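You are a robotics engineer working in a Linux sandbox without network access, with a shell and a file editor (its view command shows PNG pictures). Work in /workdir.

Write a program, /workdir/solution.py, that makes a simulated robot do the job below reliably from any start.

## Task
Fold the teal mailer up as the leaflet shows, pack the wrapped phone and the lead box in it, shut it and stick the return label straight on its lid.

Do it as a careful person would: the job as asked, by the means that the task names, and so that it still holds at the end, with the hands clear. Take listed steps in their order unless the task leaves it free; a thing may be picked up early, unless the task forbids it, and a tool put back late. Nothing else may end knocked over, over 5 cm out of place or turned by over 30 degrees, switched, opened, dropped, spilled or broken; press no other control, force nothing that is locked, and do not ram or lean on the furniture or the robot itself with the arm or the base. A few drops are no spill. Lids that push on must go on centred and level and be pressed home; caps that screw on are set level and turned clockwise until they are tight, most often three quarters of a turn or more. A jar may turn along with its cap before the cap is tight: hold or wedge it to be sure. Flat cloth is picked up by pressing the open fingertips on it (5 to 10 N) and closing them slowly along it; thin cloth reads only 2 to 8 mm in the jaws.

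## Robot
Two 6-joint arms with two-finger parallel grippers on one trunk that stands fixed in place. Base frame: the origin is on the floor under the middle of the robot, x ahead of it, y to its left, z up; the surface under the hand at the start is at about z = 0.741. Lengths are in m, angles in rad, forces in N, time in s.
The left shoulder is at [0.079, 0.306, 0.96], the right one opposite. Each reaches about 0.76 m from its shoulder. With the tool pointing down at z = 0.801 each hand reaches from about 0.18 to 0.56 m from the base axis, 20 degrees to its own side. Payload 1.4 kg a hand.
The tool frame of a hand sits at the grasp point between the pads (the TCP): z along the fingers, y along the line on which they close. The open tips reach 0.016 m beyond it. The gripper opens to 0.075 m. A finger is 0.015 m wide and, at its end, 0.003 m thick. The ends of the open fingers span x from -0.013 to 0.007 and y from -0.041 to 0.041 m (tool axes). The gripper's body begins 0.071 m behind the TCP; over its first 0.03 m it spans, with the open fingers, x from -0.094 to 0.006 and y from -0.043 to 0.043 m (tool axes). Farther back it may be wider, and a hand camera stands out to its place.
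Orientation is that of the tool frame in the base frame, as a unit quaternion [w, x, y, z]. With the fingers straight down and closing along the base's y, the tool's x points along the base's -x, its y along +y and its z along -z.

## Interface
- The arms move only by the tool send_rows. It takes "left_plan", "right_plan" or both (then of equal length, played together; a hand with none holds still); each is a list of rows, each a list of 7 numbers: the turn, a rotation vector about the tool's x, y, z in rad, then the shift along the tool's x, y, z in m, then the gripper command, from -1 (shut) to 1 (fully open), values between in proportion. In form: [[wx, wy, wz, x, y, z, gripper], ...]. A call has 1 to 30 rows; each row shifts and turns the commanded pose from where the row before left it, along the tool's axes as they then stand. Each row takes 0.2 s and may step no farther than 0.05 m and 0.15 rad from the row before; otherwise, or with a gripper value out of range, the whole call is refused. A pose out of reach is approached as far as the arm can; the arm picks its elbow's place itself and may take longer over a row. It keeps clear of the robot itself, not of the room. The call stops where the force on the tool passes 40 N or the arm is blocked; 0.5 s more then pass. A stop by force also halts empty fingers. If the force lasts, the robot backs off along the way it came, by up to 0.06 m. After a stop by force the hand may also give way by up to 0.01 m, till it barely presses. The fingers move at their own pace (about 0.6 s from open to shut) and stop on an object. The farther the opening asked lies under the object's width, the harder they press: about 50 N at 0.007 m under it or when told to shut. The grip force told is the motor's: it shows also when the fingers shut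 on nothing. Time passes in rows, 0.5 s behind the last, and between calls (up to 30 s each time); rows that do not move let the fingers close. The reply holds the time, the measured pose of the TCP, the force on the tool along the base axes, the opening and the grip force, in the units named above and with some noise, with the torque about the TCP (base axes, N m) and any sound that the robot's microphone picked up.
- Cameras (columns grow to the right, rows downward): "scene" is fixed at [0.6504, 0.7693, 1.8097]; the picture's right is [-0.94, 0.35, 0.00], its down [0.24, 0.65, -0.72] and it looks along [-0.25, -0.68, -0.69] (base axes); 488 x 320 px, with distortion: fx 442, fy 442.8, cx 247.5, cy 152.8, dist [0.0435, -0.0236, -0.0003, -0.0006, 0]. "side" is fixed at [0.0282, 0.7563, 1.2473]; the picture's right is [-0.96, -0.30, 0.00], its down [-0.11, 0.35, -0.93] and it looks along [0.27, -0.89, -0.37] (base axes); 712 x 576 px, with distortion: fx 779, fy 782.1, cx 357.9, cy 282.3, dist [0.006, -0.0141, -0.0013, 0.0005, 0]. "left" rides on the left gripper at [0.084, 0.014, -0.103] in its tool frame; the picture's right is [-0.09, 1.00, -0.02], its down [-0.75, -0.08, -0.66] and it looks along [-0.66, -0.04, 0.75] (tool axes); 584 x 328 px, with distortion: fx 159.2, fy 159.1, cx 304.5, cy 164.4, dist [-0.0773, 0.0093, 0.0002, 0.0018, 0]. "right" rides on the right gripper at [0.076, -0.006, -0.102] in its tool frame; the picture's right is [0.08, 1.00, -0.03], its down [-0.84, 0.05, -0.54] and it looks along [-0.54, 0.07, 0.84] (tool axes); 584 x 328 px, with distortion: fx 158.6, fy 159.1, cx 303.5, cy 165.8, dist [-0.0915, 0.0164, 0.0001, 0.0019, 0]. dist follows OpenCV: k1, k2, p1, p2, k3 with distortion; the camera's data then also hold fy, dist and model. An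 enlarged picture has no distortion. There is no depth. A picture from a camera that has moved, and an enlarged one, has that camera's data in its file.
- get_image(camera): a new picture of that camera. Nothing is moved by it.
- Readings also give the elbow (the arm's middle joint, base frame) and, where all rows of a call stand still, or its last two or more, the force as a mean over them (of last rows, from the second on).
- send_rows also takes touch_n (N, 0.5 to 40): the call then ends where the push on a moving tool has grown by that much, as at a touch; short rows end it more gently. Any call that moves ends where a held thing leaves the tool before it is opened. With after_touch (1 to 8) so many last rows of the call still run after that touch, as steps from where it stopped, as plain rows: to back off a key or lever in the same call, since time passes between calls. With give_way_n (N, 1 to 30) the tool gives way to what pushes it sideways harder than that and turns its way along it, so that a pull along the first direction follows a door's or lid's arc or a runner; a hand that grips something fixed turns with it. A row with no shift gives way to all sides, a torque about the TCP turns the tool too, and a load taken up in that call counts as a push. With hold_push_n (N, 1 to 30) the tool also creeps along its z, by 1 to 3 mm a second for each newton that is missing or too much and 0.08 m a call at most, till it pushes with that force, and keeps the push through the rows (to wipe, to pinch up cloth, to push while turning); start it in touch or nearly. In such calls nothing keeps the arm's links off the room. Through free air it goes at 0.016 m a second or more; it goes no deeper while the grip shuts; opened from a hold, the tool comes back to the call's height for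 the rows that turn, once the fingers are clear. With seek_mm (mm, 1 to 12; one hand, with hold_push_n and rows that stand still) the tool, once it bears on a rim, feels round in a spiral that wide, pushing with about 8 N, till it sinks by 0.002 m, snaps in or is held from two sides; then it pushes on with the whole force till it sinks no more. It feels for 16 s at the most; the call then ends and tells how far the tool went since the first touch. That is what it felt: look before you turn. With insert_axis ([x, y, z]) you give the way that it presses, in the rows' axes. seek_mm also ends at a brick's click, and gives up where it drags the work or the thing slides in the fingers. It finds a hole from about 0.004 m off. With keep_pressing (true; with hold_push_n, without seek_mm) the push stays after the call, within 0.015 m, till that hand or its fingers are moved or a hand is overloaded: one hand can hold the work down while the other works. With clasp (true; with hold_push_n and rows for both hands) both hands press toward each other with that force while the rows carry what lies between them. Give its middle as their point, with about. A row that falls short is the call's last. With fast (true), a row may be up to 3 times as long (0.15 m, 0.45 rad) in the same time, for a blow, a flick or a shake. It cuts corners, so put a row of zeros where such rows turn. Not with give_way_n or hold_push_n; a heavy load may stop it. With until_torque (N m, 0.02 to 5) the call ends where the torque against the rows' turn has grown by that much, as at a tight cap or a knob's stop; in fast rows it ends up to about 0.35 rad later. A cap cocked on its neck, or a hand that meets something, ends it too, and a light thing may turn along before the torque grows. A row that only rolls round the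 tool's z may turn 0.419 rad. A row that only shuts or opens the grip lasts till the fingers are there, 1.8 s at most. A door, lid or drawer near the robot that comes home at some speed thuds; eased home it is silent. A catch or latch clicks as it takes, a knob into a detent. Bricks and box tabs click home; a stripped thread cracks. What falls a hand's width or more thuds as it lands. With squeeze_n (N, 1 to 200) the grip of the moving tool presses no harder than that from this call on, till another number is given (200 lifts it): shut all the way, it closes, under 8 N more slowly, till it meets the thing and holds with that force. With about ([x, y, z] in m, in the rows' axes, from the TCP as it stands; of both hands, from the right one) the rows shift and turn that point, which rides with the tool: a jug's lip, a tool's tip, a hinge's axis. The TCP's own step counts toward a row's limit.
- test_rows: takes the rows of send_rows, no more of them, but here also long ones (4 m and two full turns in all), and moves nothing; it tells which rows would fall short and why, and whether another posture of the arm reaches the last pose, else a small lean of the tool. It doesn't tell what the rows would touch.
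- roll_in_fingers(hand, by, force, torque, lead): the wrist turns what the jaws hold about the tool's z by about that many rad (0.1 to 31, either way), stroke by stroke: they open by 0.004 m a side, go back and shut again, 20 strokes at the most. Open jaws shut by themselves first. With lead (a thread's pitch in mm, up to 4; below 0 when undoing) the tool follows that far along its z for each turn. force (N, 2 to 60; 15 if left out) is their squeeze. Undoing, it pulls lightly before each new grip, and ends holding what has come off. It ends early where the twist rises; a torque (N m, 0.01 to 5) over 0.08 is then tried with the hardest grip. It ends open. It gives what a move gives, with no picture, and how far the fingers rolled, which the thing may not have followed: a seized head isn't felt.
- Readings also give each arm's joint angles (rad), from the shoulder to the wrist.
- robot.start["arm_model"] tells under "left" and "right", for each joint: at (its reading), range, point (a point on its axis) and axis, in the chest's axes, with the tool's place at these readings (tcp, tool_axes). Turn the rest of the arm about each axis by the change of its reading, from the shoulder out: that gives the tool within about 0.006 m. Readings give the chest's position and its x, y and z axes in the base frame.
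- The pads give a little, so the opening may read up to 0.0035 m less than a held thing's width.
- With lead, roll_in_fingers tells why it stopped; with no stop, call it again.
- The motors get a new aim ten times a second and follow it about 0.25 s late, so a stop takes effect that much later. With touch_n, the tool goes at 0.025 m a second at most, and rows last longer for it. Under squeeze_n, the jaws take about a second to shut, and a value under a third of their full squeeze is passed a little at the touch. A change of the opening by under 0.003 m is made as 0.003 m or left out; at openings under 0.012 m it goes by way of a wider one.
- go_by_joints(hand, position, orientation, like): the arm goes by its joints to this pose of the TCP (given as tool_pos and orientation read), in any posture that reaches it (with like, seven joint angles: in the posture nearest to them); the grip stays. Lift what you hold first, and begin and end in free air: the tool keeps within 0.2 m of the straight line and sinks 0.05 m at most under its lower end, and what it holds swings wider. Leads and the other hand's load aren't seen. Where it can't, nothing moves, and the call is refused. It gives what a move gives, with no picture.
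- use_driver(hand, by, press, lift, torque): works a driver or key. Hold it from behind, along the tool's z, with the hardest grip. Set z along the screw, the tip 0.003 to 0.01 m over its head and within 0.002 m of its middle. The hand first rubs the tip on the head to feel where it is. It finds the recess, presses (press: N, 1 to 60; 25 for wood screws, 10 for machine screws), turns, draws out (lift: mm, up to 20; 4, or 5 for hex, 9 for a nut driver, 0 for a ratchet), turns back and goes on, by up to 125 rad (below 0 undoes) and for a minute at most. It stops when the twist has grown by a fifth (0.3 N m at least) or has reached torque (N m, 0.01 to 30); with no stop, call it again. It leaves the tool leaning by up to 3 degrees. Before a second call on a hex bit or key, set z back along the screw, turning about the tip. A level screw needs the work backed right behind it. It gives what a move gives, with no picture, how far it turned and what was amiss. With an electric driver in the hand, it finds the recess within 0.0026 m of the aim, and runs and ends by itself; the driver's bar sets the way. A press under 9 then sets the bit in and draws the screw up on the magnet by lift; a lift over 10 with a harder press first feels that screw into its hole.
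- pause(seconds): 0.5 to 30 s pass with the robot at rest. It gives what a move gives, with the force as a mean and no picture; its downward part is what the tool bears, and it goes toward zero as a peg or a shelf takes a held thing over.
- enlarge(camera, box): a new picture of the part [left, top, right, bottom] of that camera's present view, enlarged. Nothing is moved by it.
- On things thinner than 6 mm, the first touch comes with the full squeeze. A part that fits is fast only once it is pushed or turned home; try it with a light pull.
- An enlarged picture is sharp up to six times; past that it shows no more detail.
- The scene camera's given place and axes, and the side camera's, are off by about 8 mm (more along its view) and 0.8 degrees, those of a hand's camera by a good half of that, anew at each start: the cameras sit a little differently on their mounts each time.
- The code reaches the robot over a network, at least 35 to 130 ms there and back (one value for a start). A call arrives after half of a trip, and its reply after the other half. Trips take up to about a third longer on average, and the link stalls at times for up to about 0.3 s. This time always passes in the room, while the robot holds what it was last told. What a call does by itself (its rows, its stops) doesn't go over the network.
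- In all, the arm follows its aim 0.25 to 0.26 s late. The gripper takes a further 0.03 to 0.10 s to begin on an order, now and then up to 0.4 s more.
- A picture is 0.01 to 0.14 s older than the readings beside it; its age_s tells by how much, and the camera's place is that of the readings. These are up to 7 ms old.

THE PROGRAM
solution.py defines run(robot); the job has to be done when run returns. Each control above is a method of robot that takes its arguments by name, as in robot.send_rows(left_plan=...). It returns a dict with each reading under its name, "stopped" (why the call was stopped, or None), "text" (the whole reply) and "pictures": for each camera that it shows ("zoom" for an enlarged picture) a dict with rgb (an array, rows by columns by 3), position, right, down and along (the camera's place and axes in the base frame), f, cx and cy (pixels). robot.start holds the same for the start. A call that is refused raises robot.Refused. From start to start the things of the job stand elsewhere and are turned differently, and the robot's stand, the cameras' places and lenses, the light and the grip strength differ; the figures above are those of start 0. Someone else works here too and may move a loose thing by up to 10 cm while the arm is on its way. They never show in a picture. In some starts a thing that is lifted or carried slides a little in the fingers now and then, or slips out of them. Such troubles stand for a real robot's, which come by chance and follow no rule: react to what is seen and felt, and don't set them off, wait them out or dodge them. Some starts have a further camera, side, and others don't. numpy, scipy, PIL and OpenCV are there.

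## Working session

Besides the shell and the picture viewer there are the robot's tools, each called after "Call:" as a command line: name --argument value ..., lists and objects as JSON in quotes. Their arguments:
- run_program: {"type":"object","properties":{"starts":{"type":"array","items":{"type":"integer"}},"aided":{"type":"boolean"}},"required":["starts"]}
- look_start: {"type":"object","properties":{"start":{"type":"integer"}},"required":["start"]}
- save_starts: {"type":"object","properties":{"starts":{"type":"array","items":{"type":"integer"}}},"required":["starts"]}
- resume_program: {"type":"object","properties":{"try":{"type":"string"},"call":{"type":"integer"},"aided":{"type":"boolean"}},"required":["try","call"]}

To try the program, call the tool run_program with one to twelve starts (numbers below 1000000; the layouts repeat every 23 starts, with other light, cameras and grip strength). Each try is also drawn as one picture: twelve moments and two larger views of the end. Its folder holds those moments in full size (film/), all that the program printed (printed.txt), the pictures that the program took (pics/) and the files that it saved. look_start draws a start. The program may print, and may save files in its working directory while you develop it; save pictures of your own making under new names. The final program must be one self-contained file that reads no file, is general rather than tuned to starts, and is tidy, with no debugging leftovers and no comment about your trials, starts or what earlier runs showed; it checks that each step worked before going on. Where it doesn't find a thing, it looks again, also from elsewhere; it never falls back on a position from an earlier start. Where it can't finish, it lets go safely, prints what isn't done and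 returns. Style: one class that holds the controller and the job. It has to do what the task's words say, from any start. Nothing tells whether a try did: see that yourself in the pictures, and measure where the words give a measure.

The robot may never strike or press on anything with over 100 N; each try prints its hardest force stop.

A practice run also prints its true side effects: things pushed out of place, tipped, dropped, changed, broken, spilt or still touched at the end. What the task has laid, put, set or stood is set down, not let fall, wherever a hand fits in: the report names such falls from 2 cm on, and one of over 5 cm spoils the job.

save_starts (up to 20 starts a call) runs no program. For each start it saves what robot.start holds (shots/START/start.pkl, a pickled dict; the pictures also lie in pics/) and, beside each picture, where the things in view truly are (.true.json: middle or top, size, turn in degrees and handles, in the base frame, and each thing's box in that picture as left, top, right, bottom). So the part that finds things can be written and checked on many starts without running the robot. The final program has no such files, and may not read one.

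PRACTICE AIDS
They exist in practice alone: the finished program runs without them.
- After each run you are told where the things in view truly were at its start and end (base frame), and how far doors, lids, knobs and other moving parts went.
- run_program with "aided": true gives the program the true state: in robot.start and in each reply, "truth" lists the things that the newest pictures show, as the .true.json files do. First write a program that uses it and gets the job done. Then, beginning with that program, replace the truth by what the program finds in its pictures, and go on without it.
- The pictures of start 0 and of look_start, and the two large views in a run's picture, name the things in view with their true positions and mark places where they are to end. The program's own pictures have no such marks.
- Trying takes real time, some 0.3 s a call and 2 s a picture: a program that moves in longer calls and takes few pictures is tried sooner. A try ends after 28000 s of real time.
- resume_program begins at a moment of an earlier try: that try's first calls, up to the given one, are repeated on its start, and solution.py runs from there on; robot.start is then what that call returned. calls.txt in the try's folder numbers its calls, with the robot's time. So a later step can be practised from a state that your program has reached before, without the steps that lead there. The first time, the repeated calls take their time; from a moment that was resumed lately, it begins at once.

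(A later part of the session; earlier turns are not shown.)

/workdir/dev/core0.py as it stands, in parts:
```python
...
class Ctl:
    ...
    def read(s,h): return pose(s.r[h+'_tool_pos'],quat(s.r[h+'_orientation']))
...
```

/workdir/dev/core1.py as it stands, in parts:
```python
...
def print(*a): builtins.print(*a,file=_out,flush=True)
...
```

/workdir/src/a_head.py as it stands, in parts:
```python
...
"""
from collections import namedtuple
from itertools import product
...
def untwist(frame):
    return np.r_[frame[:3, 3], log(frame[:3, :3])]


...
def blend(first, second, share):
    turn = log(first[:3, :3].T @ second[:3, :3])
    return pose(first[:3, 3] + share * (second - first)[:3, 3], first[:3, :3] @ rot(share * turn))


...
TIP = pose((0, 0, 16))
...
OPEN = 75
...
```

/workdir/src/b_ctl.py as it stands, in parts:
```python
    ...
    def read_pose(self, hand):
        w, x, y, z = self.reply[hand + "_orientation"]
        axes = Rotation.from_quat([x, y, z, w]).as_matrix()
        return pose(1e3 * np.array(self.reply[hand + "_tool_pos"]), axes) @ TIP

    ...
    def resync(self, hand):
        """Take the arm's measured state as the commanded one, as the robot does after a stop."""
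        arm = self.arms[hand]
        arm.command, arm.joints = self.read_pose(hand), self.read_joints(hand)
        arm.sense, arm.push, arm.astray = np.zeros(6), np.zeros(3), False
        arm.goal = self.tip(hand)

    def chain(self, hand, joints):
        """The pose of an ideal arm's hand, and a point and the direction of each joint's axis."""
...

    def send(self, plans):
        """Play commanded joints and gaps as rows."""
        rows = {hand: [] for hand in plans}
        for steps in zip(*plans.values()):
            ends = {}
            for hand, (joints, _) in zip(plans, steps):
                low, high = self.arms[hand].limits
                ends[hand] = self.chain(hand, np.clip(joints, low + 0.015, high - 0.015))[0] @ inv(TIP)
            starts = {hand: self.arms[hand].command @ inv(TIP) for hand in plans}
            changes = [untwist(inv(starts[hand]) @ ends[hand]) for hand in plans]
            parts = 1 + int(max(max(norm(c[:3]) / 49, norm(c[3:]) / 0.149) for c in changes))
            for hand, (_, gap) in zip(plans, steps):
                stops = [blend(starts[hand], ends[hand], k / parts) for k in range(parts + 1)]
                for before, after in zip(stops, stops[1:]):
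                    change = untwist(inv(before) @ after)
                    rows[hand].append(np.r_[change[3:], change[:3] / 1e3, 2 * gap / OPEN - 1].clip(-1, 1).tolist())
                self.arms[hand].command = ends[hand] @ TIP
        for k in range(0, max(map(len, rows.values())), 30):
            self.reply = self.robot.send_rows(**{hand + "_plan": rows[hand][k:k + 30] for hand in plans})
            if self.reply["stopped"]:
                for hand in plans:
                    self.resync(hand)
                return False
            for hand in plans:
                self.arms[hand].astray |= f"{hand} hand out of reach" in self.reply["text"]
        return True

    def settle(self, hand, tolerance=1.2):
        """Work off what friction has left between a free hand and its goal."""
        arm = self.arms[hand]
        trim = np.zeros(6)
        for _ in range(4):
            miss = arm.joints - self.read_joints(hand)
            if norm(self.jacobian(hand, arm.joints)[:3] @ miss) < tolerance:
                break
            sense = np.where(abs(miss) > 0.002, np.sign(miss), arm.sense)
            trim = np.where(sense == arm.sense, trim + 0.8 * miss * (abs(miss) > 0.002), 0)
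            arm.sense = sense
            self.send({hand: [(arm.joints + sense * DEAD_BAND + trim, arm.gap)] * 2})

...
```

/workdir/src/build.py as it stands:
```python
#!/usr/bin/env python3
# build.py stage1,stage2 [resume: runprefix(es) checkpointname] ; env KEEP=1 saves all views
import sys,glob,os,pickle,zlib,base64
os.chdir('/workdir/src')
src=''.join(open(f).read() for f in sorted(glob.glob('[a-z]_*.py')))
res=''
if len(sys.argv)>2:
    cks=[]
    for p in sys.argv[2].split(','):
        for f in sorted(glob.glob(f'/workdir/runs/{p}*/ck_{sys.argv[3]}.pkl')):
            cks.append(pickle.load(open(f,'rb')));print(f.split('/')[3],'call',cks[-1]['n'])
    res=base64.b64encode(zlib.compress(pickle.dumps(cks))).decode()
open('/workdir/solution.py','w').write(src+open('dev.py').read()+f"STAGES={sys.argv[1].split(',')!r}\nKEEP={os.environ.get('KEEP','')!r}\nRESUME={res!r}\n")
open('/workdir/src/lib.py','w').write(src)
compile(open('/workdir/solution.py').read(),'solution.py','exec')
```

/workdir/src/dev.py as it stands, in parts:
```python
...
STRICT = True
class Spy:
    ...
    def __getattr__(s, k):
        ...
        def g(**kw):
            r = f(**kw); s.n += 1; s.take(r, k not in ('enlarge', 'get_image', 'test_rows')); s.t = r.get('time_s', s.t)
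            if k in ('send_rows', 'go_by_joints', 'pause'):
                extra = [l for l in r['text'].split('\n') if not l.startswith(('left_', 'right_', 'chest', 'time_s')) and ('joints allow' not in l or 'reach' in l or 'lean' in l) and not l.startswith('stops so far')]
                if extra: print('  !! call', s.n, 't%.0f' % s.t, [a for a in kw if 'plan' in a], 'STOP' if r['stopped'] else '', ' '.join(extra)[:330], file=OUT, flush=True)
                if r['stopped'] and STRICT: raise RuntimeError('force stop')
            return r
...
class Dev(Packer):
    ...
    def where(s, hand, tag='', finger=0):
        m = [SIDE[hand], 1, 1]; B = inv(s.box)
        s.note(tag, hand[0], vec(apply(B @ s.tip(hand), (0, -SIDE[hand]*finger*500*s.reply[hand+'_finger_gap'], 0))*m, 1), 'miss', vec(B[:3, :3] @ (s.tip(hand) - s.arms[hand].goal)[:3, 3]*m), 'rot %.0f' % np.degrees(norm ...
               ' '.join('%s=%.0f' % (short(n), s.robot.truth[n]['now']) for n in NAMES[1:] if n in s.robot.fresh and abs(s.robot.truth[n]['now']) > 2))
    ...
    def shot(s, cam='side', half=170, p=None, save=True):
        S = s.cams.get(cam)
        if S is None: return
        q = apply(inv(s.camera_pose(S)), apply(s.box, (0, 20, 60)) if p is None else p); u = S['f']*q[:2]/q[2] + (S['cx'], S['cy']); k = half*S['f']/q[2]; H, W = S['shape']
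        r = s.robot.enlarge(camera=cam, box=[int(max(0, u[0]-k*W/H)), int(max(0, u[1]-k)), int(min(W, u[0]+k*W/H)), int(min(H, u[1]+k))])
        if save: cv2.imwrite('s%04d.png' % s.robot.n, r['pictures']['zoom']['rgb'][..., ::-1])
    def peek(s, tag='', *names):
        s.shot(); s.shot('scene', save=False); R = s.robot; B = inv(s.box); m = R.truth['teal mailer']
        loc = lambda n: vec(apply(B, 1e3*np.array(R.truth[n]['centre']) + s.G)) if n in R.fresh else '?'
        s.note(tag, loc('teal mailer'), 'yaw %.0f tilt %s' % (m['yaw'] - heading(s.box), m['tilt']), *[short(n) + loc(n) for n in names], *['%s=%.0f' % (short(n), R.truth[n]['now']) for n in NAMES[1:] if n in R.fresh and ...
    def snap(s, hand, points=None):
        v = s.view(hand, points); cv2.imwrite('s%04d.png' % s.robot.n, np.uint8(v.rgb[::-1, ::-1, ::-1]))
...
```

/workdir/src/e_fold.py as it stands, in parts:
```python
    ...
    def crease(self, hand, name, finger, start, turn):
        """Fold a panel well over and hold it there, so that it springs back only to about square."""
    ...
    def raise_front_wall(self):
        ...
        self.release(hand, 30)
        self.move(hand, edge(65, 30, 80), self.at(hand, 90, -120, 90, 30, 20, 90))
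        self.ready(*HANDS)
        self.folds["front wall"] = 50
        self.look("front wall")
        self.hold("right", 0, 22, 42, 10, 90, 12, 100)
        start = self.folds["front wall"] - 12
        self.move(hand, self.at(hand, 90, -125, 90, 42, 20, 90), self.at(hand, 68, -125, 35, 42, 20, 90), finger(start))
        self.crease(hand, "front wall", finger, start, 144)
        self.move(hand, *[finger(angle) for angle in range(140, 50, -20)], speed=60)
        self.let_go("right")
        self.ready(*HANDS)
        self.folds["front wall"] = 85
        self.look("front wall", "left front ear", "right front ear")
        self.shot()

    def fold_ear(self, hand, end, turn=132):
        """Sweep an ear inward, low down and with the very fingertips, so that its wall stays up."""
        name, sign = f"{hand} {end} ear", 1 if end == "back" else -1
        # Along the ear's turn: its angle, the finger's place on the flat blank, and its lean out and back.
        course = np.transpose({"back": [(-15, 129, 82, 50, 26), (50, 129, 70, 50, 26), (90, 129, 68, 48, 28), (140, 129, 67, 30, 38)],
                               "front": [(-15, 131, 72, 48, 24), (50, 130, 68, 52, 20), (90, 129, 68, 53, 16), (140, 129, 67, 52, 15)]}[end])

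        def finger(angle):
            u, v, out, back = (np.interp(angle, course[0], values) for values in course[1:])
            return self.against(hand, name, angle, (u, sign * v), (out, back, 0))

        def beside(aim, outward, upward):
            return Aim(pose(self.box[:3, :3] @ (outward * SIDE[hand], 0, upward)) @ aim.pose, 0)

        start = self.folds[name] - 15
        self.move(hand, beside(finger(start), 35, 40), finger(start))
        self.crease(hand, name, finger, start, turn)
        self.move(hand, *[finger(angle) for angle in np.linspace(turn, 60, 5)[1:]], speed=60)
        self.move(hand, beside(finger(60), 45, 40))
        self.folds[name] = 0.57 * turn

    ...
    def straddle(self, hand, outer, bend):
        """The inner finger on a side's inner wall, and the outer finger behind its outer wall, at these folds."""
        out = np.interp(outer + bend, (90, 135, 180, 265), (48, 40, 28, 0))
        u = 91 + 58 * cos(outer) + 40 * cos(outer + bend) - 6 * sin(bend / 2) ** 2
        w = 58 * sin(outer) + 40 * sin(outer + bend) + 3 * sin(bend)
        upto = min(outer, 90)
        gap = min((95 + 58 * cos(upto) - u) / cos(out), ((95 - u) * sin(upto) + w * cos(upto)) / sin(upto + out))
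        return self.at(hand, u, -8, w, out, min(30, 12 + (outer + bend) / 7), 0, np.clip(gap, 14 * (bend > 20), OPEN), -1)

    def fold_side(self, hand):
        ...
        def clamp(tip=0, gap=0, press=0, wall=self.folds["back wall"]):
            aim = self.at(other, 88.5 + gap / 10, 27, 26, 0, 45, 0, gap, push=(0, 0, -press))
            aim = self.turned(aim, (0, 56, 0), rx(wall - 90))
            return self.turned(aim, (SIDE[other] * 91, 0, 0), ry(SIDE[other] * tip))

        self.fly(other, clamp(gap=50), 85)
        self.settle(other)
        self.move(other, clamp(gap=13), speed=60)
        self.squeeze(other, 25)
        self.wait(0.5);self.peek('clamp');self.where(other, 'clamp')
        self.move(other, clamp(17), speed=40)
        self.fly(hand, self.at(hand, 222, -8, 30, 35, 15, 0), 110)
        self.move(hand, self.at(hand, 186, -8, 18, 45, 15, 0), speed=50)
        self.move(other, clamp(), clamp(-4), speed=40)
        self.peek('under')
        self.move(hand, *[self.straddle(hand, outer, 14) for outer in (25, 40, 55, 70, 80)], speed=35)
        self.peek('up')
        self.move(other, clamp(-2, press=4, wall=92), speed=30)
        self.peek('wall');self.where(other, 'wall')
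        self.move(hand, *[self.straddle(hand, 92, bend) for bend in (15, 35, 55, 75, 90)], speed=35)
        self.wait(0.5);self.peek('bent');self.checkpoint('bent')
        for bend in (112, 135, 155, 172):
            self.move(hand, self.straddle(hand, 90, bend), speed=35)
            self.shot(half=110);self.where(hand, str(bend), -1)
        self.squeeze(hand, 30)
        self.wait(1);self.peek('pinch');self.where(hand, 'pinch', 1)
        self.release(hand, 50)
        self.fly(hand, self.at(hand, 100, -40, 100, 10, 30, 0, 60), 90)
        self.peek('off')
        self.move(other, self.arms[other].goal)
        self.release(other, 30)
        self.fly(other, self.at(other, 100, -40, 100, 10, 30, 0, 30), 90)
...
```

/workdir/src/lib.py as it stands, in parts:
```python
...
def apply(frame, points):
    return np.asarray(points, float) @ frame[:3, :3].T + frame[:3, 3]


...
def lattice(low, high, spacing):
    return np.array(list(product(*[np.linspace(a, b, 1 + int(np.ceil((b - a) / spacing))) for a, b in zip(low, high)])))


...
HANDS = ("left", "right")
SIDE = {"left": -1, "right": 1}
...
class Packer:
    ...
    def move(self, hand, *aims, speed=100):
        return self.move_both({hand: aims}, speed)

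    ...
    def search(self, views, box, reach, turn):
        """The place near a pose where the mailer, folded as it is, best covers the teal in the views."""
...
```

View /workdir/view/a.png

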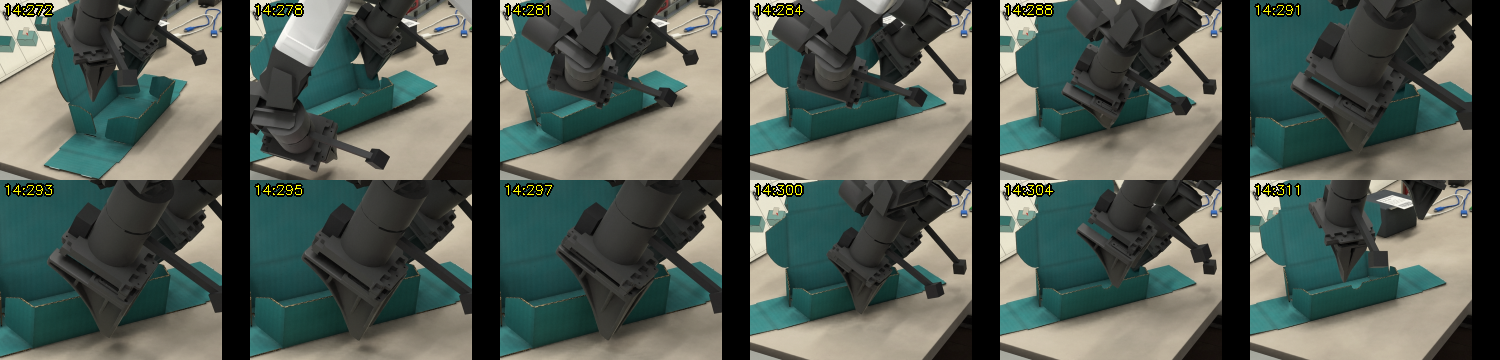

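```bash
cd /workdir/src; python3 - <<'E'
s=open('e_fold.py').read()
s=s.replace("self.move(other, clamp(17), speed=40)","self.move(other, clamp(wall=90), clamp(17, wall=90), speed=40)\n        self.peek('tipped')")
s=s.replace("self.move(other, clamp(), clamp(-4), speed=40)","self.move(other, clamp(wall=90), clamp(-4), speed=40)")
open('e_fold.py','w').write(s)
E
./build.py sl 053 er
```

```text
053_start14 call 266
```

Call:
resume_program --try "053_start14" --call 266 --aided true

```text
start 14: the program ran to its end; ended at 475 s after 34 calls; force stops 0; side effects: mailer right back ear is still touched; mailer left side is still touched; mailer left inner is still touched; picture: runs/059_start14/film.png
truly, at the start (base frame, m): teal mailer middle [0.36, -0.04, 0.737], turned -100.0 degrees; wrapped phone middle [0.601, 0.161, 0.744], turned -140.0 degrees; teal mailer inside top [0.364, -0.041, 0.738], turned -100.0 degrees; lead box middle [0.392, 0.243, 0.745], turned -154.0 degrees; return label middle [0.521, -0.296, 0.811], turned -110.0 degrees; teal mailer left front ear middle [0.297, 0.085, 0.737], turned to -0.0 degrees (shut 90.0, open 0.0); teal mailer right outer wall middle [0.339, -0.159, 0.737], turned to -0.0 degrees (shut 90.0, open 0.0); teal mailer right front ear middle [0.258, -0.137, 0.737], turned to -0.0 degrees (shut 90.0, open 0.0); teal mailer left wall top middle [0.386, 0.109, 0.737], turned to 0.0 degrees (shut 90.0, open 0.0); teal mailer right wall top middle [0.334, -0.189, 0.737], turned to 0.0 degrees (shut 90.0, open 0.0); teal mailer left outer wall middle [0.381, 0.078, 0.737], turned to -0.0 degrees (shut 90.0, open 0.0); teal mailer left inner wall middle [0.391, 0.139, 0.737], turned to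 0.0 degrees (shut 90.0, open 0.0); teal mailer front wall middle [0.277, -0.026, 0.737], turned to 0.0 degrees (shut 90.0, open 0.0); teal mailer right inner wall middle [0.329, -0.22, 0.737], turned to 0.0 degrees (shut 90.0, open 0.0); teal mailer right back ear middle [0.423, -0.166, 0.737], turned to 0.0 degrees (shut 90.0, open 0.0); teal mailer back wall middle [0.444, -0.055, 0.737], turned to -0.0 degrees (shut 90.0, open 0.0)
truly, at the end (base frame, m): teal mailer middle [0.434, 0.061, 0.737], turned -92.0 degrees; wrapped phone middle [0.397, 0.386, 0.744], turned -90.0 degrees; teal mailer inside top [0.438, 0.061, 0.738], turned -92.0 degrees; lead box middle [0.302, 0.378, 0.745], turned -90.0 degrees; return label middle [0.521, -0.296, 0.811], turned -110.0 degrees; teal mailer left wall top middle [0.437, 0.151, 0.797], turned to 20.7 degrees (shut 90.0, open 0.0); teal mailer left inner wall middle [0.437, 0.131, 0.778], turned to 117.7 degrees (shut 90.0, open 0.0); teal mailer right back ear middle [0.462, -0.027, 0.765], turned to 92.4 degrees (shut 90.0, open 0.0); teal mailer left outer wall middle [0.437, 0.152, 0.766], turned to 90.1 degrees (shut 90.0, open 0.0); teal mailer left front ear middle [0.399, 0.151, 0.769], turned to 90.0 degrees (shut 90.0, open 0.0); teal mailer left back ear middle [0.47, 0.149, 0.765], turned to 89.6 degrees (shut 90.0, open 0.0); teal mailer right outer wall middle [0.429, -0.058, 0.74], turned to 4.8 degrees (shut 90.0, open 0.0); teal mailer right front ear middle [0.391, -0.031, 0.77], turned to 76.3 degrees (shut 90.0, open 0.0); teal mailer right wall top middle [0.427, -0.09, 0.743], turned to 1.0 degrees (shut 90.0, open 0.0); teal mailer left lid wing middle [0.494, 0.163, 0.851], turned to 9.4 degrees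 (shut 90.0, open 0.0); teal mailer right lid wing middle [0.489, -0.045, 0.852], turned to -0.7 degrees (shut 90.0, open 0.0)
truly, parts that move: teal mailer left front ear turns from 90 (shut) to 0 (open) degrees: -0 at the start, -0 to 90 on the way, 90 at the end; teal mailer right outer wall turns from 90 (shut) to 0 (open) degrees: -0 at the start, -0 to 16.9 on the way, 4.8 at the end; teal mailer right front ear turns from 90 (shut) to 0 (open) degrees: -0 at the start, -0 to 76.6 on the way, 76.3 at the end; teal mailer left wall top turns from 90 (shut) to 0 (open) degrees: 0 at the start, 0 to 20.7 on the way, 20.7 at the end; teal mailer right wall top turns from 90 (shut) to 0 (open) degrees: 0 at the start, 0 to 1 on the way, 1 at the end; teal mailer left outer wall turns from 90 (shut) to 0 (open) degrees: -0 at the start, -0 to 90.1 on the way, 90.1 at the end; teal mailer left inner wall turns from 90 (shut) to 0 (open) degrees: 0 at the start, 0 to 122.5 on the way, 117.7 at the end; teal mailer front wall turns from 90 (shut) to 0 (open) degrees: 0 at the start, 0 to 78.7 on the way, 78.7 at the end
```

```bash
cd /workdir; rm -f view/a.png; dev/L 90 6 250
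```

```text
# 059_start14
[276 t447 c1] clamp (3,4,0) yaw -0 tilt 0 fw=79 bw=74 lfe=75 lW=20 rfe=76 rbe=89
[276 t447 c1] clamp r (89.5,34.9,34.3) miss (-0,0,2) rot 0 F (2,-2,1) gap 1.3 fw=79 bw=74 lfe=75 lW=20 rfe=76 rbe=89
[279 t450 c1] tipped (4,3,26) yaw 1 tilt 17 bw=89 lfe=75 rfe=76 rbe=90 row=17
[284 t458 c1] under (2,9,8) yaw 2 tilt 6 bw=82 lfe=75 low=14 lwt=9 liw=8 rfe=76 rbe=92 row=5
[287 t462 c1] up (6,-3,6) yaw 6 tilt 6 lfe=86 lbe=87 lW=19 low=80 lwt=6 liw=5 rfe=76 rbe=97 row=5
[290 t464 c1] wall (8,-2,0) yaw 7 tilt 0 lfe=86 lbe=89 low=79 lwt=6 liw=5 rfe=76 rbe=97 row=5
[290 t464 c1] wall r (86.8,29.9,24.9) miss (-1,4,-0) rot 2 F (-1,4,4) gap 1.6 lfe=86 lbe=89 low=79 lwt=6 liw=5 rfe=76 rbe=97 row=5
[294 t469 c1] bent (8,-2,0) yaw 7 tilt 0 lfe=89 lbe=90 lW=-3 low=89 lwt=16 liw=77 rfe=76 rbe=97 row=5
[294 t469 c1] == checkpoint bent call 294
[296 t470 c1] 112 l (47.0,-2.8,52.1) miss (-3,6,6) rot 1 F (1,-3,2) gap 48.1 lfe=89 lbe=90 lW=-3 low=88 lwt=16 liw=99 rfe=76 rbe=97 row=5
[298 t472 c1] 135 l (54.9,1.5,42.7) miss (-2,9,10) rot 3 F (3,-4,4) gap 39.5 lfe=89 lbe=90 low=90 lwt=10 liw=122 rfe=76 rbe=96 row=5
  !! call 299 t473 ['left_plan'] STOP stopped in row 3 (left hand): the held thing left the tool; the commanded pose is now the measured one
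[299 t473 c1] FAILED RuntimeError('force stop') [('sl', 1205), ('fold_side', 1174), ('move', 383), ('move_both', 1259), ('move_both', 393), ('send', 453), ('g', 1231)]
[300 t474 c1] == checkpoint fail call 300
```

View /workdir/view/a.png

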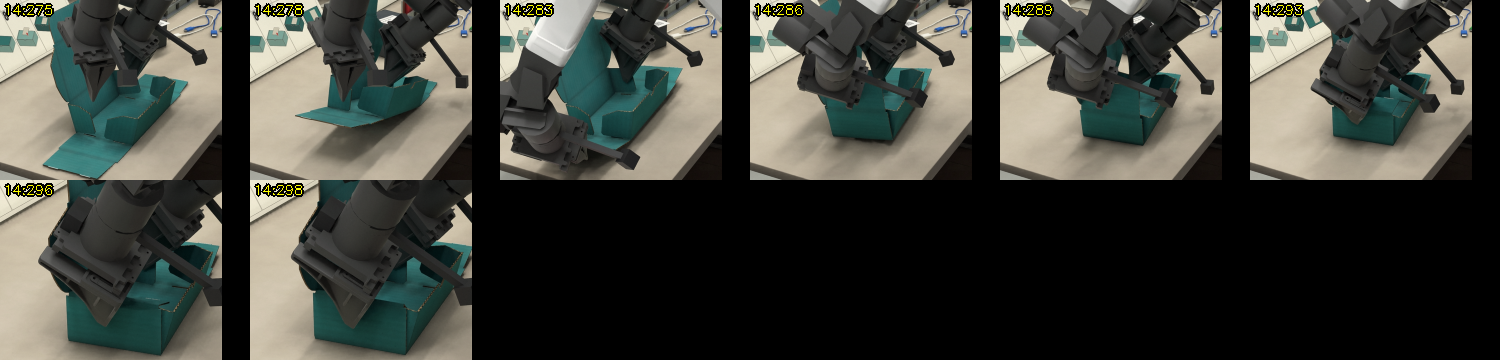

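```bash
cd /workdir; ls runs/059_start14 runs/059_start14/pics runs/059_start14/film | head -80 | tr '\n' ' '; python3 -c "
import cv2,numpy as np
a=[cv2.imread('runs/059_start14/s%04d.png'%n) for n in (289,296)]
print(a[0].shape)
cv2.imwrite('view/b.png',np.hstack([cv2.resize(x,(712,576)) for x in a]))"
```

```text
runs/059_start14: calls.txt ck_bent.pkl ck_fail.pkl film film.png lag.txt out.txt pics printed.txt s0275.png s0278.png s0283.png s0286.png s0289.png s0293.png s0296.png s0298.png solution.py  runs/059_start14/film: 00_435s.png 01_435s.png 02_435s.png 03_462s.png 04_462s.png 05_462s.png 06_462s.png 07_462s.png 08_462s.png 09_475s.png 10_475s.png 11_475s.png  runs/059_start14/pics: 324_zoom.json 324_zoom.png 325_zoom.json 325_zoom.png 327_zoom.json 327_zoom.png 328_zoom.json 328_zoom.png 332_zoom.json 332_zoom.png 333_zoom.json 333_zoom.png 336_zoom.json 336_zoom.png 337_zoom.json 337_zoom.png 339_zoom.json 339_zoom.png 340_zoom.json 340_zoom.png 343_zoom.json 343_zoom.png 344_zoom.json 344_zoom.png 346_zoom.json 346_zoom.png 348_zoom.json 348_zoom.png (577, 712, 3)
```

View /workdir/view/b.png

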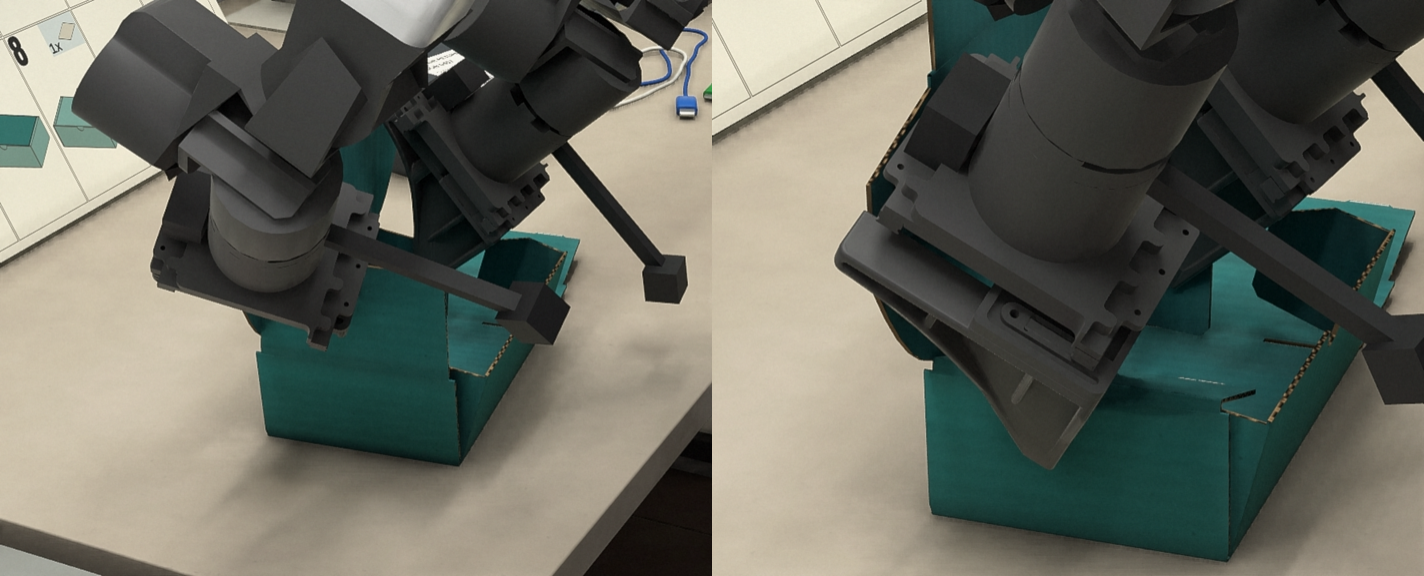

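```bash
cd /workdir; for r in 054 055 056; do echo "# $r"; grep -h "lwt" runs/${r}_start14/out.txt | sed -E 's/\[[0-9]+ t[0-9]+ c[0-9]+\] //; s/ (rfe|rbe|row|rwt|riw|rW)=[-0-9()]+//g; s/ rot [0-9]+//' | cut -c1-170; done
```

```text
# 054
under (-1,3,0) yaw -0 tilt 0 fw=92 lfe=75 lbe=75 lwt=24 liw=15
under r (84.2,-7.1,12.5) miss (-3,1,1) F (5,-3,8) gap 2.1 fw=92 lfe=75 lbe=75 lwt=24 liw=15
(97, 15) l (68.2,-8.9,94.7) miss (-0,-1,0) F (0,0,2) gap 34.1 fw=92 lfe=75 lbe=75 lW=20 lwt=28
(98, 75) l (39.4,-0.1,71.7) miss (-2,9,9) F (1,-2,3) gap 61.1 fw=92 lfe=75 lbe=75 lW=20 lwt=28
(89, 90) l (44.8,-1.8,65.1) miss (-4,7,6) F (-0,-1,0) gap 51.0 fw=92 lfe=75 lbe=75 lW=20 lwt=28
(89, 135) l (52.4,4.8,43.3) miss (-6,13,13) F (-1,-2,5) gap 37.4 fw=92 bw=75 lfe=75 lbe=75 lwt=28
(90, 155) l (62.5,4.3,32.4) miss (-6,13,11) F (0,-2,3) gap 25.2 fw=92 bw=75 lfe=75 lbe=75 lwt=28
(90, 172) l (72.6,3.0,27.0) miss (-7,11,9) F (1,-1,2) gap 14.3 fw=92 lfe=75 lbe=75 lwt=28
pinch l (83.4,-3.1,22.9) miss (-3,5,4) F (1,-1,1) gap 0.0 fw=92 lfe=75 lbe=75 lwt=28
pinch (-2,4,0) yaw -0 tilt 0 fw=92 lfe=75 lbe=75 lwt=28
pinch l (83.4,-3.1,22.9) miss (-3,5,4) F (-0,-1,1) gap 0.0 fw=92 lfe=75 lbe=75 lwt=28
look 237 0.36 [429.  72.] -88.7 err [-0.  0.] 0.3 tilt 0 fw=77 bw=75 lfe=60(60) lbe=74(75) lW=18(20) low=83(0) lwt=83(28) liw=83(1)
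# 055
under (-3,-3,2) yaw 3 tilt 1 fw=79 lfe=75 lbe=75 low=14 lwt=10 liw=10
under r (84.2,-11.9,26.7) miss (-3,0,4) F (5,-3,4) gap 1.8 fw=79 lfe=75 lbe=75 low=14 lwt=10 liw=10
upright (-3,-0,0) yaw 2 tilt 1 fw=92 lfe=90 lbe=88 low=86 lwt=5 liw=5
upright r (86.0,-7.2,12.0) miss (-2,1,0) F (3,-3,6) gap 1.6 fw=92 lfe=90 lbe=88 low=86 lwt=5 liw=5
(89, 90) l (48.8,-5.2,62.0) miss (-0,3,3) F (2,-3,2) gap 52.3 fw=92 lfe=90 lbe=96 low=90 lwt=46 liw=48
(89, 135) l (58.6,-1.1,44.2) miss (-0,7,14) F (4,-6,11) gap 36.4 fw=92 lfe=90 lbe=92 low=90 lwt=24 liw=98
(90, 155) l (64.2,-0.7,37.0) miss (-3,7,15) F (4,-6,9) gap 28.9 fw=92 lfe=90 lbe=90 low=90 lwt=24 liw=114
(90, 172) l (74.1,0.3,33.6) miss (-4,8,15) F (3,-5,10) gap 19.0 fw=92 lfe=92 lbe=90 low=90 lwt=34 liw=120
pinch l (92.2,0.4,33.4) miss (-1,8,15) F (3,-3,9) gap 11.7 fw=92 lfe=92 lbe=90 low=90 lwt=41 liw=126
pinch (-2,1,0) yaw 1 tilt 0 fw=92 lfe=90 lbe=90 low=90 lwt=48 liw=129
pinch l (92.3,1.2,32.6) miss (2,9,14) F (3,-6,9) gap 6.2 fw=92 lfe=90 lbe=90 low=90 lwt=48 liw=129
end (-4,-4,0) yaw 4 tilt 0 lfe=82 lbe=75 lW=20 low=51 lwt=24 liw=72
look 222 0.34 [433.  74.] -90.4 err [4. 4.] -1.4 tilt 0 fw=67 bw=76 lfe=96(82) lbe=76(75) lW=25(20) low=85(51) lwt=82(24) liw=78(72)
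# 056
under (-5,-10,3) yaw 6 tilt 2 fw=80 lfe=75 lbe=75 low=19 lwt=9 liw=8
bent (-5,-5,4) yaw 5 tilt 5 fw=92 lfe=90 lbe=96 low=90 lwt=47 liw=45
look 318 0.49 [429.  71.] -87.1 err [-0.  1.] -0.1 tilt 0 fw=82 bw=73 lfe=73(81) lbe=78(75) lW=19(20) low=50(49) lwt=22(24) liw=20(21)
upright (-0,-4,0) yaw -2 tilt 0 fw=92 bw=73 lW=20 lwt=24 liw=21
upright r (82.2,1.4,38.4) miss (3,1,-5) F (2,-1,7) gap 31.5 fw=92 bw=73 lW=20 lwt=24 liw=21
up l (47.8,-7.2,67.4) miss (1,1,1) F (2,-2,3) gap 55.9 fw=92 lfe=90 lbe=95 low=90 lwt=47 liw=40
112 l (47.6,-3.6,51.6) miss (-2,5,6) F (1,-2,3) gap 48.1 fw=92 lfe=90 lbe=93 low=90 lwt=35 liw=73
135 l (53.8,-0.2,45.1) miss (-4,8,13) F (3,-5,9) gap 38.0 fw=92 lfe=90 lbe=92 low=90 lwt=24 liw=99
155 l (60.9,0.5,39.7) miss (-6,9,16) F (4,-6,11) gap 29.1 fw=92 lfe=90 lbe=90 low=90 lwt=23 liw=112
172 l (70.3,1.5,36.1) miss (-7,10,17) F (2,-5,10) gap 19.0 fw=92 lfe=90 lbe=90 low=90 lwt=34 liw=118
pinch (2,-3,0) yaw -4 tilt 0 fw=92 lfe=90 lbe=90 low=90 lwt=35 liw=120
pinch l (89.5,1.8,35.3) miss (-6,10,17) F (3,-6,12) gap 17.2 fw=92 lfe=90 lbe=90 low=90 lwt=35 liw=120
end (-10,-7,0) yaw -2 tilt 0 lfe=82 lbe=75 lW=20 low=51 lwt=24 liw=68
look 293 0.39 [423.  85.] -90.0 err [2. 4.] -1.0 tilt 0 fw=79 bw=75 lfe=75(82) lbe=72(75) lW=25(20) low=94(51) lwt=85(24) liw=83(68)
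```

```bash
cd /workdir/src; python3 - <<'E'
s=open('e_fold.py').read()
s=s.replace("self.move(other, clamp(-2, press=4, wall=92), speed=30)","self.move(other, clamp(-2, press=1, wall=86), speed=30)")
s=s.replace("self.shot(half=110);self.where(hand, str(bend), -1)","self.shot(half=110,save=False);self.snap(other, apply(self.box, lattice((SIDE[hand]*90,-75,0),(SIDE[hand]*91,70,80),200)));self.where(hand, str(bend), -1)")
s=s.replace("for bend in (112, 135, 155, 172):","for bend in (92, 112, 135, 155, 172):")
open('e_fold.py','w').write(s)
d=open('dev.py').read()
d=d.replace("s.shot(); s.shot('scene', save=False); R = s.robot;","s.shot(); s.shot('scene', save=False); R = s.robot\n        for h in HANDS:\n            if not {'front wall','back wall'} <= R.fresh: R.get_image(camera=h)\n       ")
open('dev.py','w').write(d)
E
grep -n "def view" -A22 c_see.py; ./build.py sl 053 er
```

```text
11:    def view(self, hand, points=None):
12-        """An undistorted picture from a hand's camera, enlarged to hold the given points."""
13-        f, centre, size = self.arms[hand].lens
14-        middle, half = size / 2, size / 2
15-        if points is not None:
16-            seen = apply(inv(self.eye(hand)), points)
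17-            pixels = np.clip(f * seen[:, :2] / np.maximum(seen[:, 2:], 10) + centre, 0, size)
18-            half = size * np.clip(((np.ptp(pixels, axis=0) / 2 + 12) / size).max(), 0.1, 0.5)
19-            middle = np.clip((pixels.min(0) + pixels.max(0)) / 2, half, size - half)
20-        box = np.round(np.r_[middle - half, middle + half]).astype(int).tolist()
21-        picture = self.robot.enlarge(camera=hand, box=box)["pictures"]["zoom"]
22-        rgb = cv2.GaussianBlur(picture["rgb"].astype(np.float32), (0, 0), 0.7)
23-        return View(self.eye(hand), picture["f"], np.array([picture["cx"], picture["cy"]]), rgb,
24-                    rgb @ np.float32([-1.25, 0.5, 0.5]))
25-
26-    @staticmethod
27-    def project(view, points):
28-        seen = apply(inv(view.pose), points)
29-        return view.f * seen[..., :2] / np.maximum(seen[..., 2:], 1) + view.centre
30-
31-    @staticmethod
32-    def sample(image, pixels, outside=np.nan):
33-        """An image's values at an array of pixels."""
053_start14 call 266
```

Call:
resume_program --try "053_start14" --call 266 --aided true

```text
start 14: the program ran to its end; ended at 476 s after 49 calls; force stops 0; side effects: mailer right back ear is still touched; mailer left side is still touched; mailer left inner is still touched; mailer left dust is still touched; picture: runs/060_start14/film.png
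truly, at the start (base frame, m): teal mailer middle [0.36, -0.04, 0.737], turned -100.0 degrees; wrapped phone middle [0.601, 0.161, 0.744], turned -140.0 degrees; teal mailer inside top [0.364, -0.041, 0.738], turned -100.0 degrees; lead box middle [0.392, 0.243, 0.745], turned -154.0 degrees; return label middle [0.521, -0.296, 0.811], turned -110.0 degrees; teal mailer left front ear middle [0.297, 0.085, 0.737], turned to -0.0 degrees (shut 90.0, open 0.0); teal mailer right outer wall middle [0.339, -0.159, 0.737], turned to -0.0 degrees (shut 90.0, open 0.0); teal mailer right front ear middle [0.258, -0.137, 0.737], turned to -0.0 degrees (shut 90.0, open 0.0); teal mailer left wall top middle [0.386, 0.109, 0.737], turned to 0.0 degrees (shut 90.0, open 0.0); teal mailer right wall top middle [0.334, -0.189, 0.737], turned to 0.0 degrees (shut 90.0, open 0.0); teal mailer left outer wall middle [0.381, 0.078, 0.737], turned to -0.0 degrees (shut 90.0, open 0.0); teal mailer left inner wall middle [0.391, 0.139, 0.737], turned to 0.0 degrees (shut 90.0, open 0.0); teal mailer front wall middle [0.277, -0.026, 0.737], turned to 0.0 degrees (shut 90.0, open 0.0); teal mailer right inner wall middle [0.329, -0.22, 0.737], turned to 0.0 degrees (shut 90.0, open 0.0); teal mailer right back ear middle [0.423, -0.166, 0.737], turned to 0.0 degrees (shut 90.0, open 0.0); teal mailer back wall middle [0.444, -0.055, 0.737], turned to -0.0 degrees (shut 90.0, open 0.0)
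truly, at the end (base frame, m): teal mailer middle [0.434, 0.069, 0.737], turned -93.0 degrees; wrapped phone middle [0.397, 0.386, 0.744], turned -90.0 degrees; teal mailer inside top [0.438, 0.069, 0.738], turned -93.0 degrees; lead box middle [0.302, 0.378, 0.745], turned -90.0 degrees; return label middle [0.521, -0.296, 0.811], turned -110.0 degrees; teal mailer left wall top middle [0.438, 0.158, 0.797], turned to 41.9 degrees (shut 90.0, open 0.0); teal mailer left inner wall middle [0.438, 0.145, 0.772], turned to 113.3 degrees (shut 90.0, open 0.0); teal mailer right back ear middle [0.463, -0.021, 0.766], turned to 90.7 degrees (shut 90.0, open 0.0); teal mailer left outer wall middle [0.438, 0.16, 0.766], turned to 89.6 degrees (shut 90.0, open 0.0); teal mailer left front ear middle [0.401, 0.159, 0.769], turned to 89.4 degrees (shut 90.0, open 0.0); teal mailer left back ear middle [0.471, 0.156, 0.766], turned to 89.5 degrees (shut 90.0, open 0.0); teal mailer right outer wall middle [0.428, -0.051, 0.739], turned to 5.0 degrees (shut 90.0, open 0.0); teal mailer right front ear middle [0.391, -0.023, 0.768], turned to 76.3 degrees (shut 90.0, open 0.0); teal mailer right wall top middle [0.427, -0.082, 0.742], turned to 1.0 degrees (shut 90.0, open 0.0); teal mailer left lid wing middle [0.492, 0.155, 0.854], turned to 71.8 degrees (shut 90.0, open 0.0); teal mailer right lid wing middle [0.503, -0.039, 0.849], turned to -0.7 degrees (shut 90.0, open 0.0)
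truly, parts that move: teal mailer left front ear turns from 90 (shut) to 0 (open) degrees: -0 at the start, -0 to 95.9 on the way, 89.4 at the end; teal mailer right outer wall turns from 90 (shut) to 0 (open) degrees: -0 at the start, -0 to 16.9 on the way, 5 at the end; teal mailer right front ear turns from 90 (shut) to 0 (open) degrees: -0 at the start, -0 to 76.6 on the way, 76.3 at the end; teal mailer left wall top turns from 90 (shut) to 0 (open) degrees: 0 at the start, 0 to 60.6 on the way, 41.9 at the end; teal mailer right wall top turns from 90 (shut) to 0 (open) degrees: 0 at the start, 0 to 1 on the way, 1 at the end; teal mailer left outer wall turns from 90 (shut) to 0 (open) degrees: -0 at the start, -0 to 89.7 on the way, 89.6 at the end; teal mailer left inner wall turns from 90 (shut) to 0 (open) degrees: 0 at the start, 0 to 113.4 on the way, 113.3 at the end; teal mailer front wall turns from 90 (shut) to 0 (open) degrees: 0 at the start, 0 to 78.7 on the way, 78.7 at the end
```

```bash
cd /workdir; rm -f view/a.png; dev/L 90 6 250 | tail -n +6
```

```text
[290 t460 c1] up (9,-5,5) yaw 8 tilt 5 lfe=86 lbe=87 lW=20 low=78 lwt=6 liw=6 rfe=76 rbe=98 row=5
[295 t462 c1] wall (9,-4,0) yaw 8 tilt 0 lfe=86 lbe=88 lW=16 low=78 lwt=5 liw=5 rfe=76 rbe=98 row=5
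[295 t462 c1] wall r (86.8,31.5,28.3) miss (-1,3,0) rot 2 F (-2,2,1) gap 1.6 lfe=86 lbe=88 lW=16 low=78 lwt=5 liw=5 rfe=76 rbe=98 row=5
[301 t467 c1] bent (9,-4,0) yaw 8 tilt 0 lfe=96 lbe=90 lW=16 low=90 lwt=60 liw=28 rfe=76 rbe=98 row=5
[301 t467 c1] == checkpoint bent call 301
[304 t468 c1] 92 l (44.5,-5.0,64.5) miss (-4,3,5) rot 1 F (-0,-1,-1) gap 52.3 lfe=94 lbe=89 lW=16 low=89 lwt=61 liw=30 rfe=76 rbe=98 row=5
[307 t469 c1] 112 l (46.1,-0.7,55.9) miss (-4,8,10) rot 2 F (1,-3,4) gap 48.4 lfe=89 lbe=89 lW=16 low=87 lwt=54 liw=53 rfe=76 rbe=98 row=5
[310 t472 c1] 135 l (59.5,5.2,43.1) miss (2,13,11) rot 3 F (3,-4,5) gap 38.2 lfe=89 lbe=89 lW=27 low=89 lwt=42 liw=92 rfe=76 rbe=94 row=5
[313 t473 c1] 155 l (65.5,9.2,39.9) miss (-3,17,17) rot 4 F (2,-4,7) gap 27.3 lfe=89 lbe=89 lW=53 low=89 lwt=40 liw=102 rfe=76 rbe=92 row=5
  !! call 314 t475 ['left_plan'] STOP stopped in row 3 (left hand): the held thing left the tool; the commanded pose is now the measured one
[314 t475 c1] FAILED RuntimeError('force stop') [('sl', 1205), ('fold_side', 1174), ('move', 383), ('move_both', 1259), ('move_both', 393), ('send', 453), ('g', 1231)]
[315 t476 c1] == checkpoint fail call 315
```

View /workdir/view/a.png

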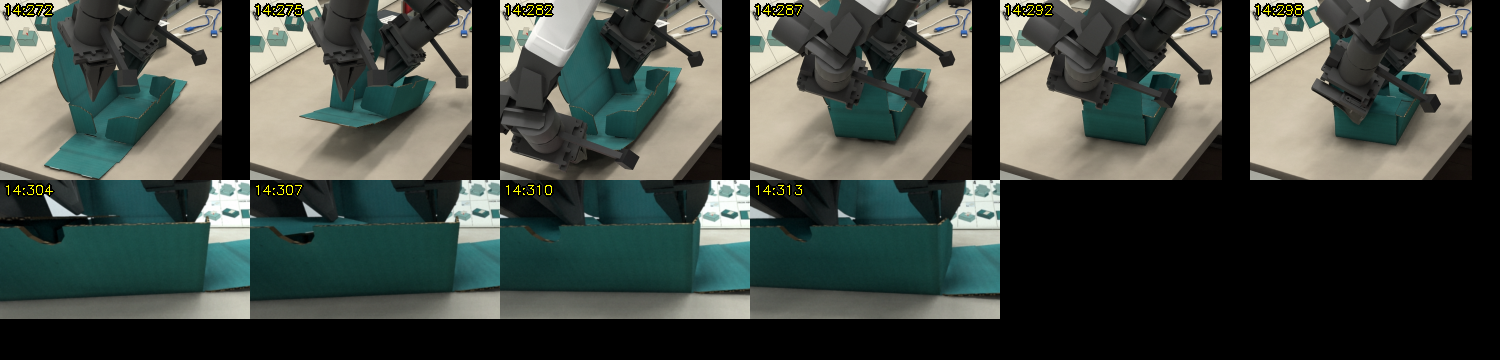

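```bash
cd /workdir/src; python3 - <<'E'
s=open('b_ctl.py').read()
old=s[s.index("    def send(self, plans):"):s.index("    def settle(")]
new='''    def send(self, plans):
        """Play commanded joints and gaps as rows, and go on if they stop just because a grip was lost."""
        rows, sources = {hand: [] for hand in plans}, []
        for index, steps in enumerate(zip(*plans.values())):
            ends = {}
            for hand, (joints, _) in zip(plans, steps):
                low, high = self.arms[hand].limits
                ends[hand] = self.chain(hand, np.clip(joints, low + 0.015, high - 0.015))[0] @ inv(TIP)
            starts = {hand: self.arms[hand].command @ inv(TIP) for hand in plans}
            changes = [untwist(inv(starts[hand]) @ ends[hand]) for hand in plans]
            parts = 1 + int(max(max(norm(c[:3]) / 49, norm(c[3:]) / 0.149) for c in changes))
            sources += [index] * parts
            for hand, (_, gap) in zip(plans, steps):
                stops = [blend(starts[hand], ends[hand], k / parts) for k in range(parts + 1)]
                for before, after in zip(stops, stops[1:]):
                    change = untwist(inv(before) @ after)
                    rows[hand].append(np.r_[change[3:], change[:3] / 1e3, 2 * gap / OPEN - 1].clip(-1, 1).tolist())
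                self.arms[hand].command = ends[hand] @ TIP
        for k in range(0, len(sources), 30):
            self.reply = self.robot.send_rows(**{hand + "_plan": rows[hand][k:k + 30] for hand in plans})
            slip = re.search(r"row (\\d+).*left the tool", self.reply["text"])
            if slip:
                for hand in plans:
                    self.arms[hand].command = self.read_pose(hand)
                return self.send({hand: plan[sources[k + int(slip[1]) - 1]:] for hand, plan in plans.items()})
            if self.reply["stopped"]:
                for hand in plans:
                    self.resync(hand)
                return False
            for hand in plans:
                self.arms[hand].astray |= f"{hand} hand out of reach" in self.reply["text"]
        return True

'''
open('b_ctl.py','w').write(s.replace(old,new))
s=open('a_head.py').read()
open('a_head.py','w').write(s.replace('from collections import namedtuple','import re\nfrom collections import namedtuple'))
d=open('dev.py').read()
d=d.replace("if r['stopped'] and STRICT:","if r['stopped'] and STRICT and 'left the tool' not in r['text']:")
open('dev.py','w').write(d)
s=open('e_fold.py').read()
s=s.replace('self.crease(hand, "front wall", finger, start, 144)','self.crease(hand, "front wall", finger, start, 160)')
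s=s.replace("def fold_ear(self, hand, end, turn=132)","def fold_ear(self, hand, end, turn=148)")
s=s.replace("press=1, wall=86","press=1, wall=89")
s=s.replace("self.shot(half=110,save=False);self.snap(other, apply(self.box, lattice((SIDE[hand]*90,-75,0),(SIDE[hand]*91,70,80),200)));self.where(hand, str(bend), -1)","self.peek('',parts[3],parts[4]);self.robot.fresh=set();self.where(hand, str(bend), -1)")
s=s.replace("min(30, 12 + (outer + bend) / 7)","min(40, 12 + (outer + bend) / 7)")
open('e_fold.py','w').write(s)
E
./build.py fix,raise_front_wall,el,er,sl 049 crease_back_wall
```

```text
049_start14 call 166
```

Call:
resume_program --try "049_start14" --call 166 --aided true

```text
start 14: the program ran to its end; ended at 342 s after 39 calls; force stops 0; side effects: none; picture: runs/061_start14/film.png
truly, at the start (base frame, m): teal mailer middle [0.36, -0.04, 0.737], turned -100.0 degrees; wrapped phone middle [0.601, 0.161, 0.744], turned -140.0 degrees; teal mailer inside top [0.364, -0.041, 0.738], turned -100.0 degrees; lead box middle [0.392, 0.243, 0.745], turned -154.0 degrees; return label middle [0.521, -0.296, 0.811], turned -110.0 degrees; teal mailer left front ear middle [0.297, 0.085, 0.737], turned to -0.0 degrees (shut 90.0, open 0.0); teal mailer right outer wall middle [0.339, -0.159, 0.737], turned to -0.0 degrees (shut 90.0, open 0.0); teal mailer right front ear middle [0.258, -0.137, 0.737], turned to -0.0 degrees (shut 90.0, open 0.0); teal mailer left wall top middle [0.386, 0.109, 0.737], turned to 0.0 degrees (shut 90.0, open 0.0); teal mailer right wall top middle [0.334, -0.189, 0.737], turned to 0.0 degrees (shut 90.0, open 0.0); teal mailer left outer wall middle [0.381, 0.078, 0.737], turned to -0.0 degrees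 (shut 90.0, open 0.0); teal mailer left inner wall middle [0.391, 0.139, 0.737], turned to 0.0 degrees (shut 90.0, open 0.0); teal mailer front wall middle [0.277, -0.026, 0.737], turned to 0.0 degrees (shut 90.0, open 0.0); teal mailer right inner wall middle [0.329, -0.22, 0.737], turned to 0.0 degrees (shut 90.0, open 0.0); teal mailer right back ear middle [0.423, -0.166, 0.737], turned to 0.0 degrees (shut 90.0, open 0.0); teal mailer back wall middle [0.444, -0.055, 0.737], turned to -0.0 degrees (shut 90.0, open 0.0)
truly, at the end (base frame, m): teal mailer middle [0.427, 0.065, 0.737], turned -93.0 degrees; wrapped phone middle [0.397, 0.386, 0.744], turned -90.0 degrees; teal mailer inside top [0.431, 0.065, 0.738], turned -93.0 degrees; lead box middle [0.302, 0.378, 0.745], turned -90.0 degrees; return label middle [0.521, -0.296, 0.811], turned -110.0 degrees; teal mailer left lid wing middle [0.509, 0.164, 0.85], turned to 14.9 degrees (shut 90.0, open 0.0); teal mailer right front ear middle [0.353, -0.04, 0.765], turned to -35.0 degrees (shut 90.0, open 0.0); teal mailer left front ear middle [0.367, 0.178, 0.765], turned to -29.1 degrees (shut 90.0, open 0.0); teal mailer right inner wall middle [0.418, -0.117, 0.738], turned to 1.0 degrees (shut 90.0, open 0.0); teal mailer right lid wing middle [0.504, -0.043, 0.848], turned to -0.5 degrees (shut 90.0, open 0.0); teal mailer right wall top middle [0.42, -0.086, 0.737], turned to 1.0 degrees (shut 90.0, open 0.0); teal mailer left inner wall middle [0.437, 0.247, 0.738], turned to 0.2 degrees (shut 90.0, open 0.0); teal mailer left wall top middle [0.435, 0.216, 0.737], turned to 1.2 degrees (shut 90.0, open 0.0); teal mailer right outer wall middle [0.421, -0.055, 0.737], turned to 0.0 degrees (shut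 90.0, open 0.0); teal mailer left outer wall middle [0.434, 0.185, 0.737], turned to 0.3 degrees (shut 90.0, open 0.0); teal mailer left back ear middle [0.496, 0.175, 0.763], turned to -0.8 degrees (shut 90.0, open 0.0)
truly, parts that move: teal mailer left front ear turns from 90 (shut) to 0 (open) degrees: -0 at the start, -55.5 to -0 on the way, -29.1 at the end; teal mailer right outer wall turns from 90 (shut) to 0 (open) degrees: -0 at the start, -0 to 2 on the way, 0 at the end; teal mailer right front ear turns from 90 (shut) to 0 (open) degrees: -0 at the start, -66 to 1.3 on the way, -35 at the end; teal mailer left wall top turns from 90 (shut) to 0 (open) degrees: 0 at the start, 0 to 1.9 on the way, 1.2 at the end; teal mailer right wall top turns from 90 (shut) to 0 (open) degrees: 0 at the start, 0 to 6.8 on the way, 1 at the end; teal mailer left outer wall turns from 90 (shut) to 0 (open) degrees: -0 at the start, -0.1 to 2 on the way, 0.3 at the end; teal mailer left inner wall turns from 90 (shut) to 0 (open) degrees: 0 at the start, 0 to 0.2 on the way, 0.2 at the end; teal mailer front wall turns from 90 (shut) to 0 (open) degrees: 0 at the start, -2.5 to 159.5 on the way, 92.5 at the end
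```

```bash
cd /workdir; rm -f view/a.png; dev/L 90 6 250 | sed -E 's/ (rfe|row|rbe)=[-0-9]+( |$)/ /g'
```

```text
# 061_start14
[168 t270 c1] == checkpoint fix call 168
[187 t310 c1] look 477 0.65 [431.  63.] -92.9 err [-1.  2.] 0.1 tilt 0 fw=50 bw=77 lW=15(15)
[192 t324 c1] front wall aim 160 felt 147 true 144.9
[194 t325 c1] front wall aim 174 felt 155 true 152.8
[196 t326 c1] front wall aim 180.5 felt 161 true 159.4
[198 t330 c1] over 160 l (63.6,-29.0,14.3) miss (-4,-17,8) rot 5 F (6,-11,19) gap 0.0 fw=160 bw=77 lfe=-56 
[204 t341 c2] look 465 0.61 [433.  64.] -92.5 err [1. 1.] 0.5 tilt 0 fw=92 bw=78 lfe=-2(-29) lW=10(15) rfe=-36(-35)
[204 t341 c2] FAILED RuntimeError('lost') [('raise_front_wall', 1111), ('look', 694), ('interpret', 1259)]
[205 t342 c2] == checkpoint fail call 205
```

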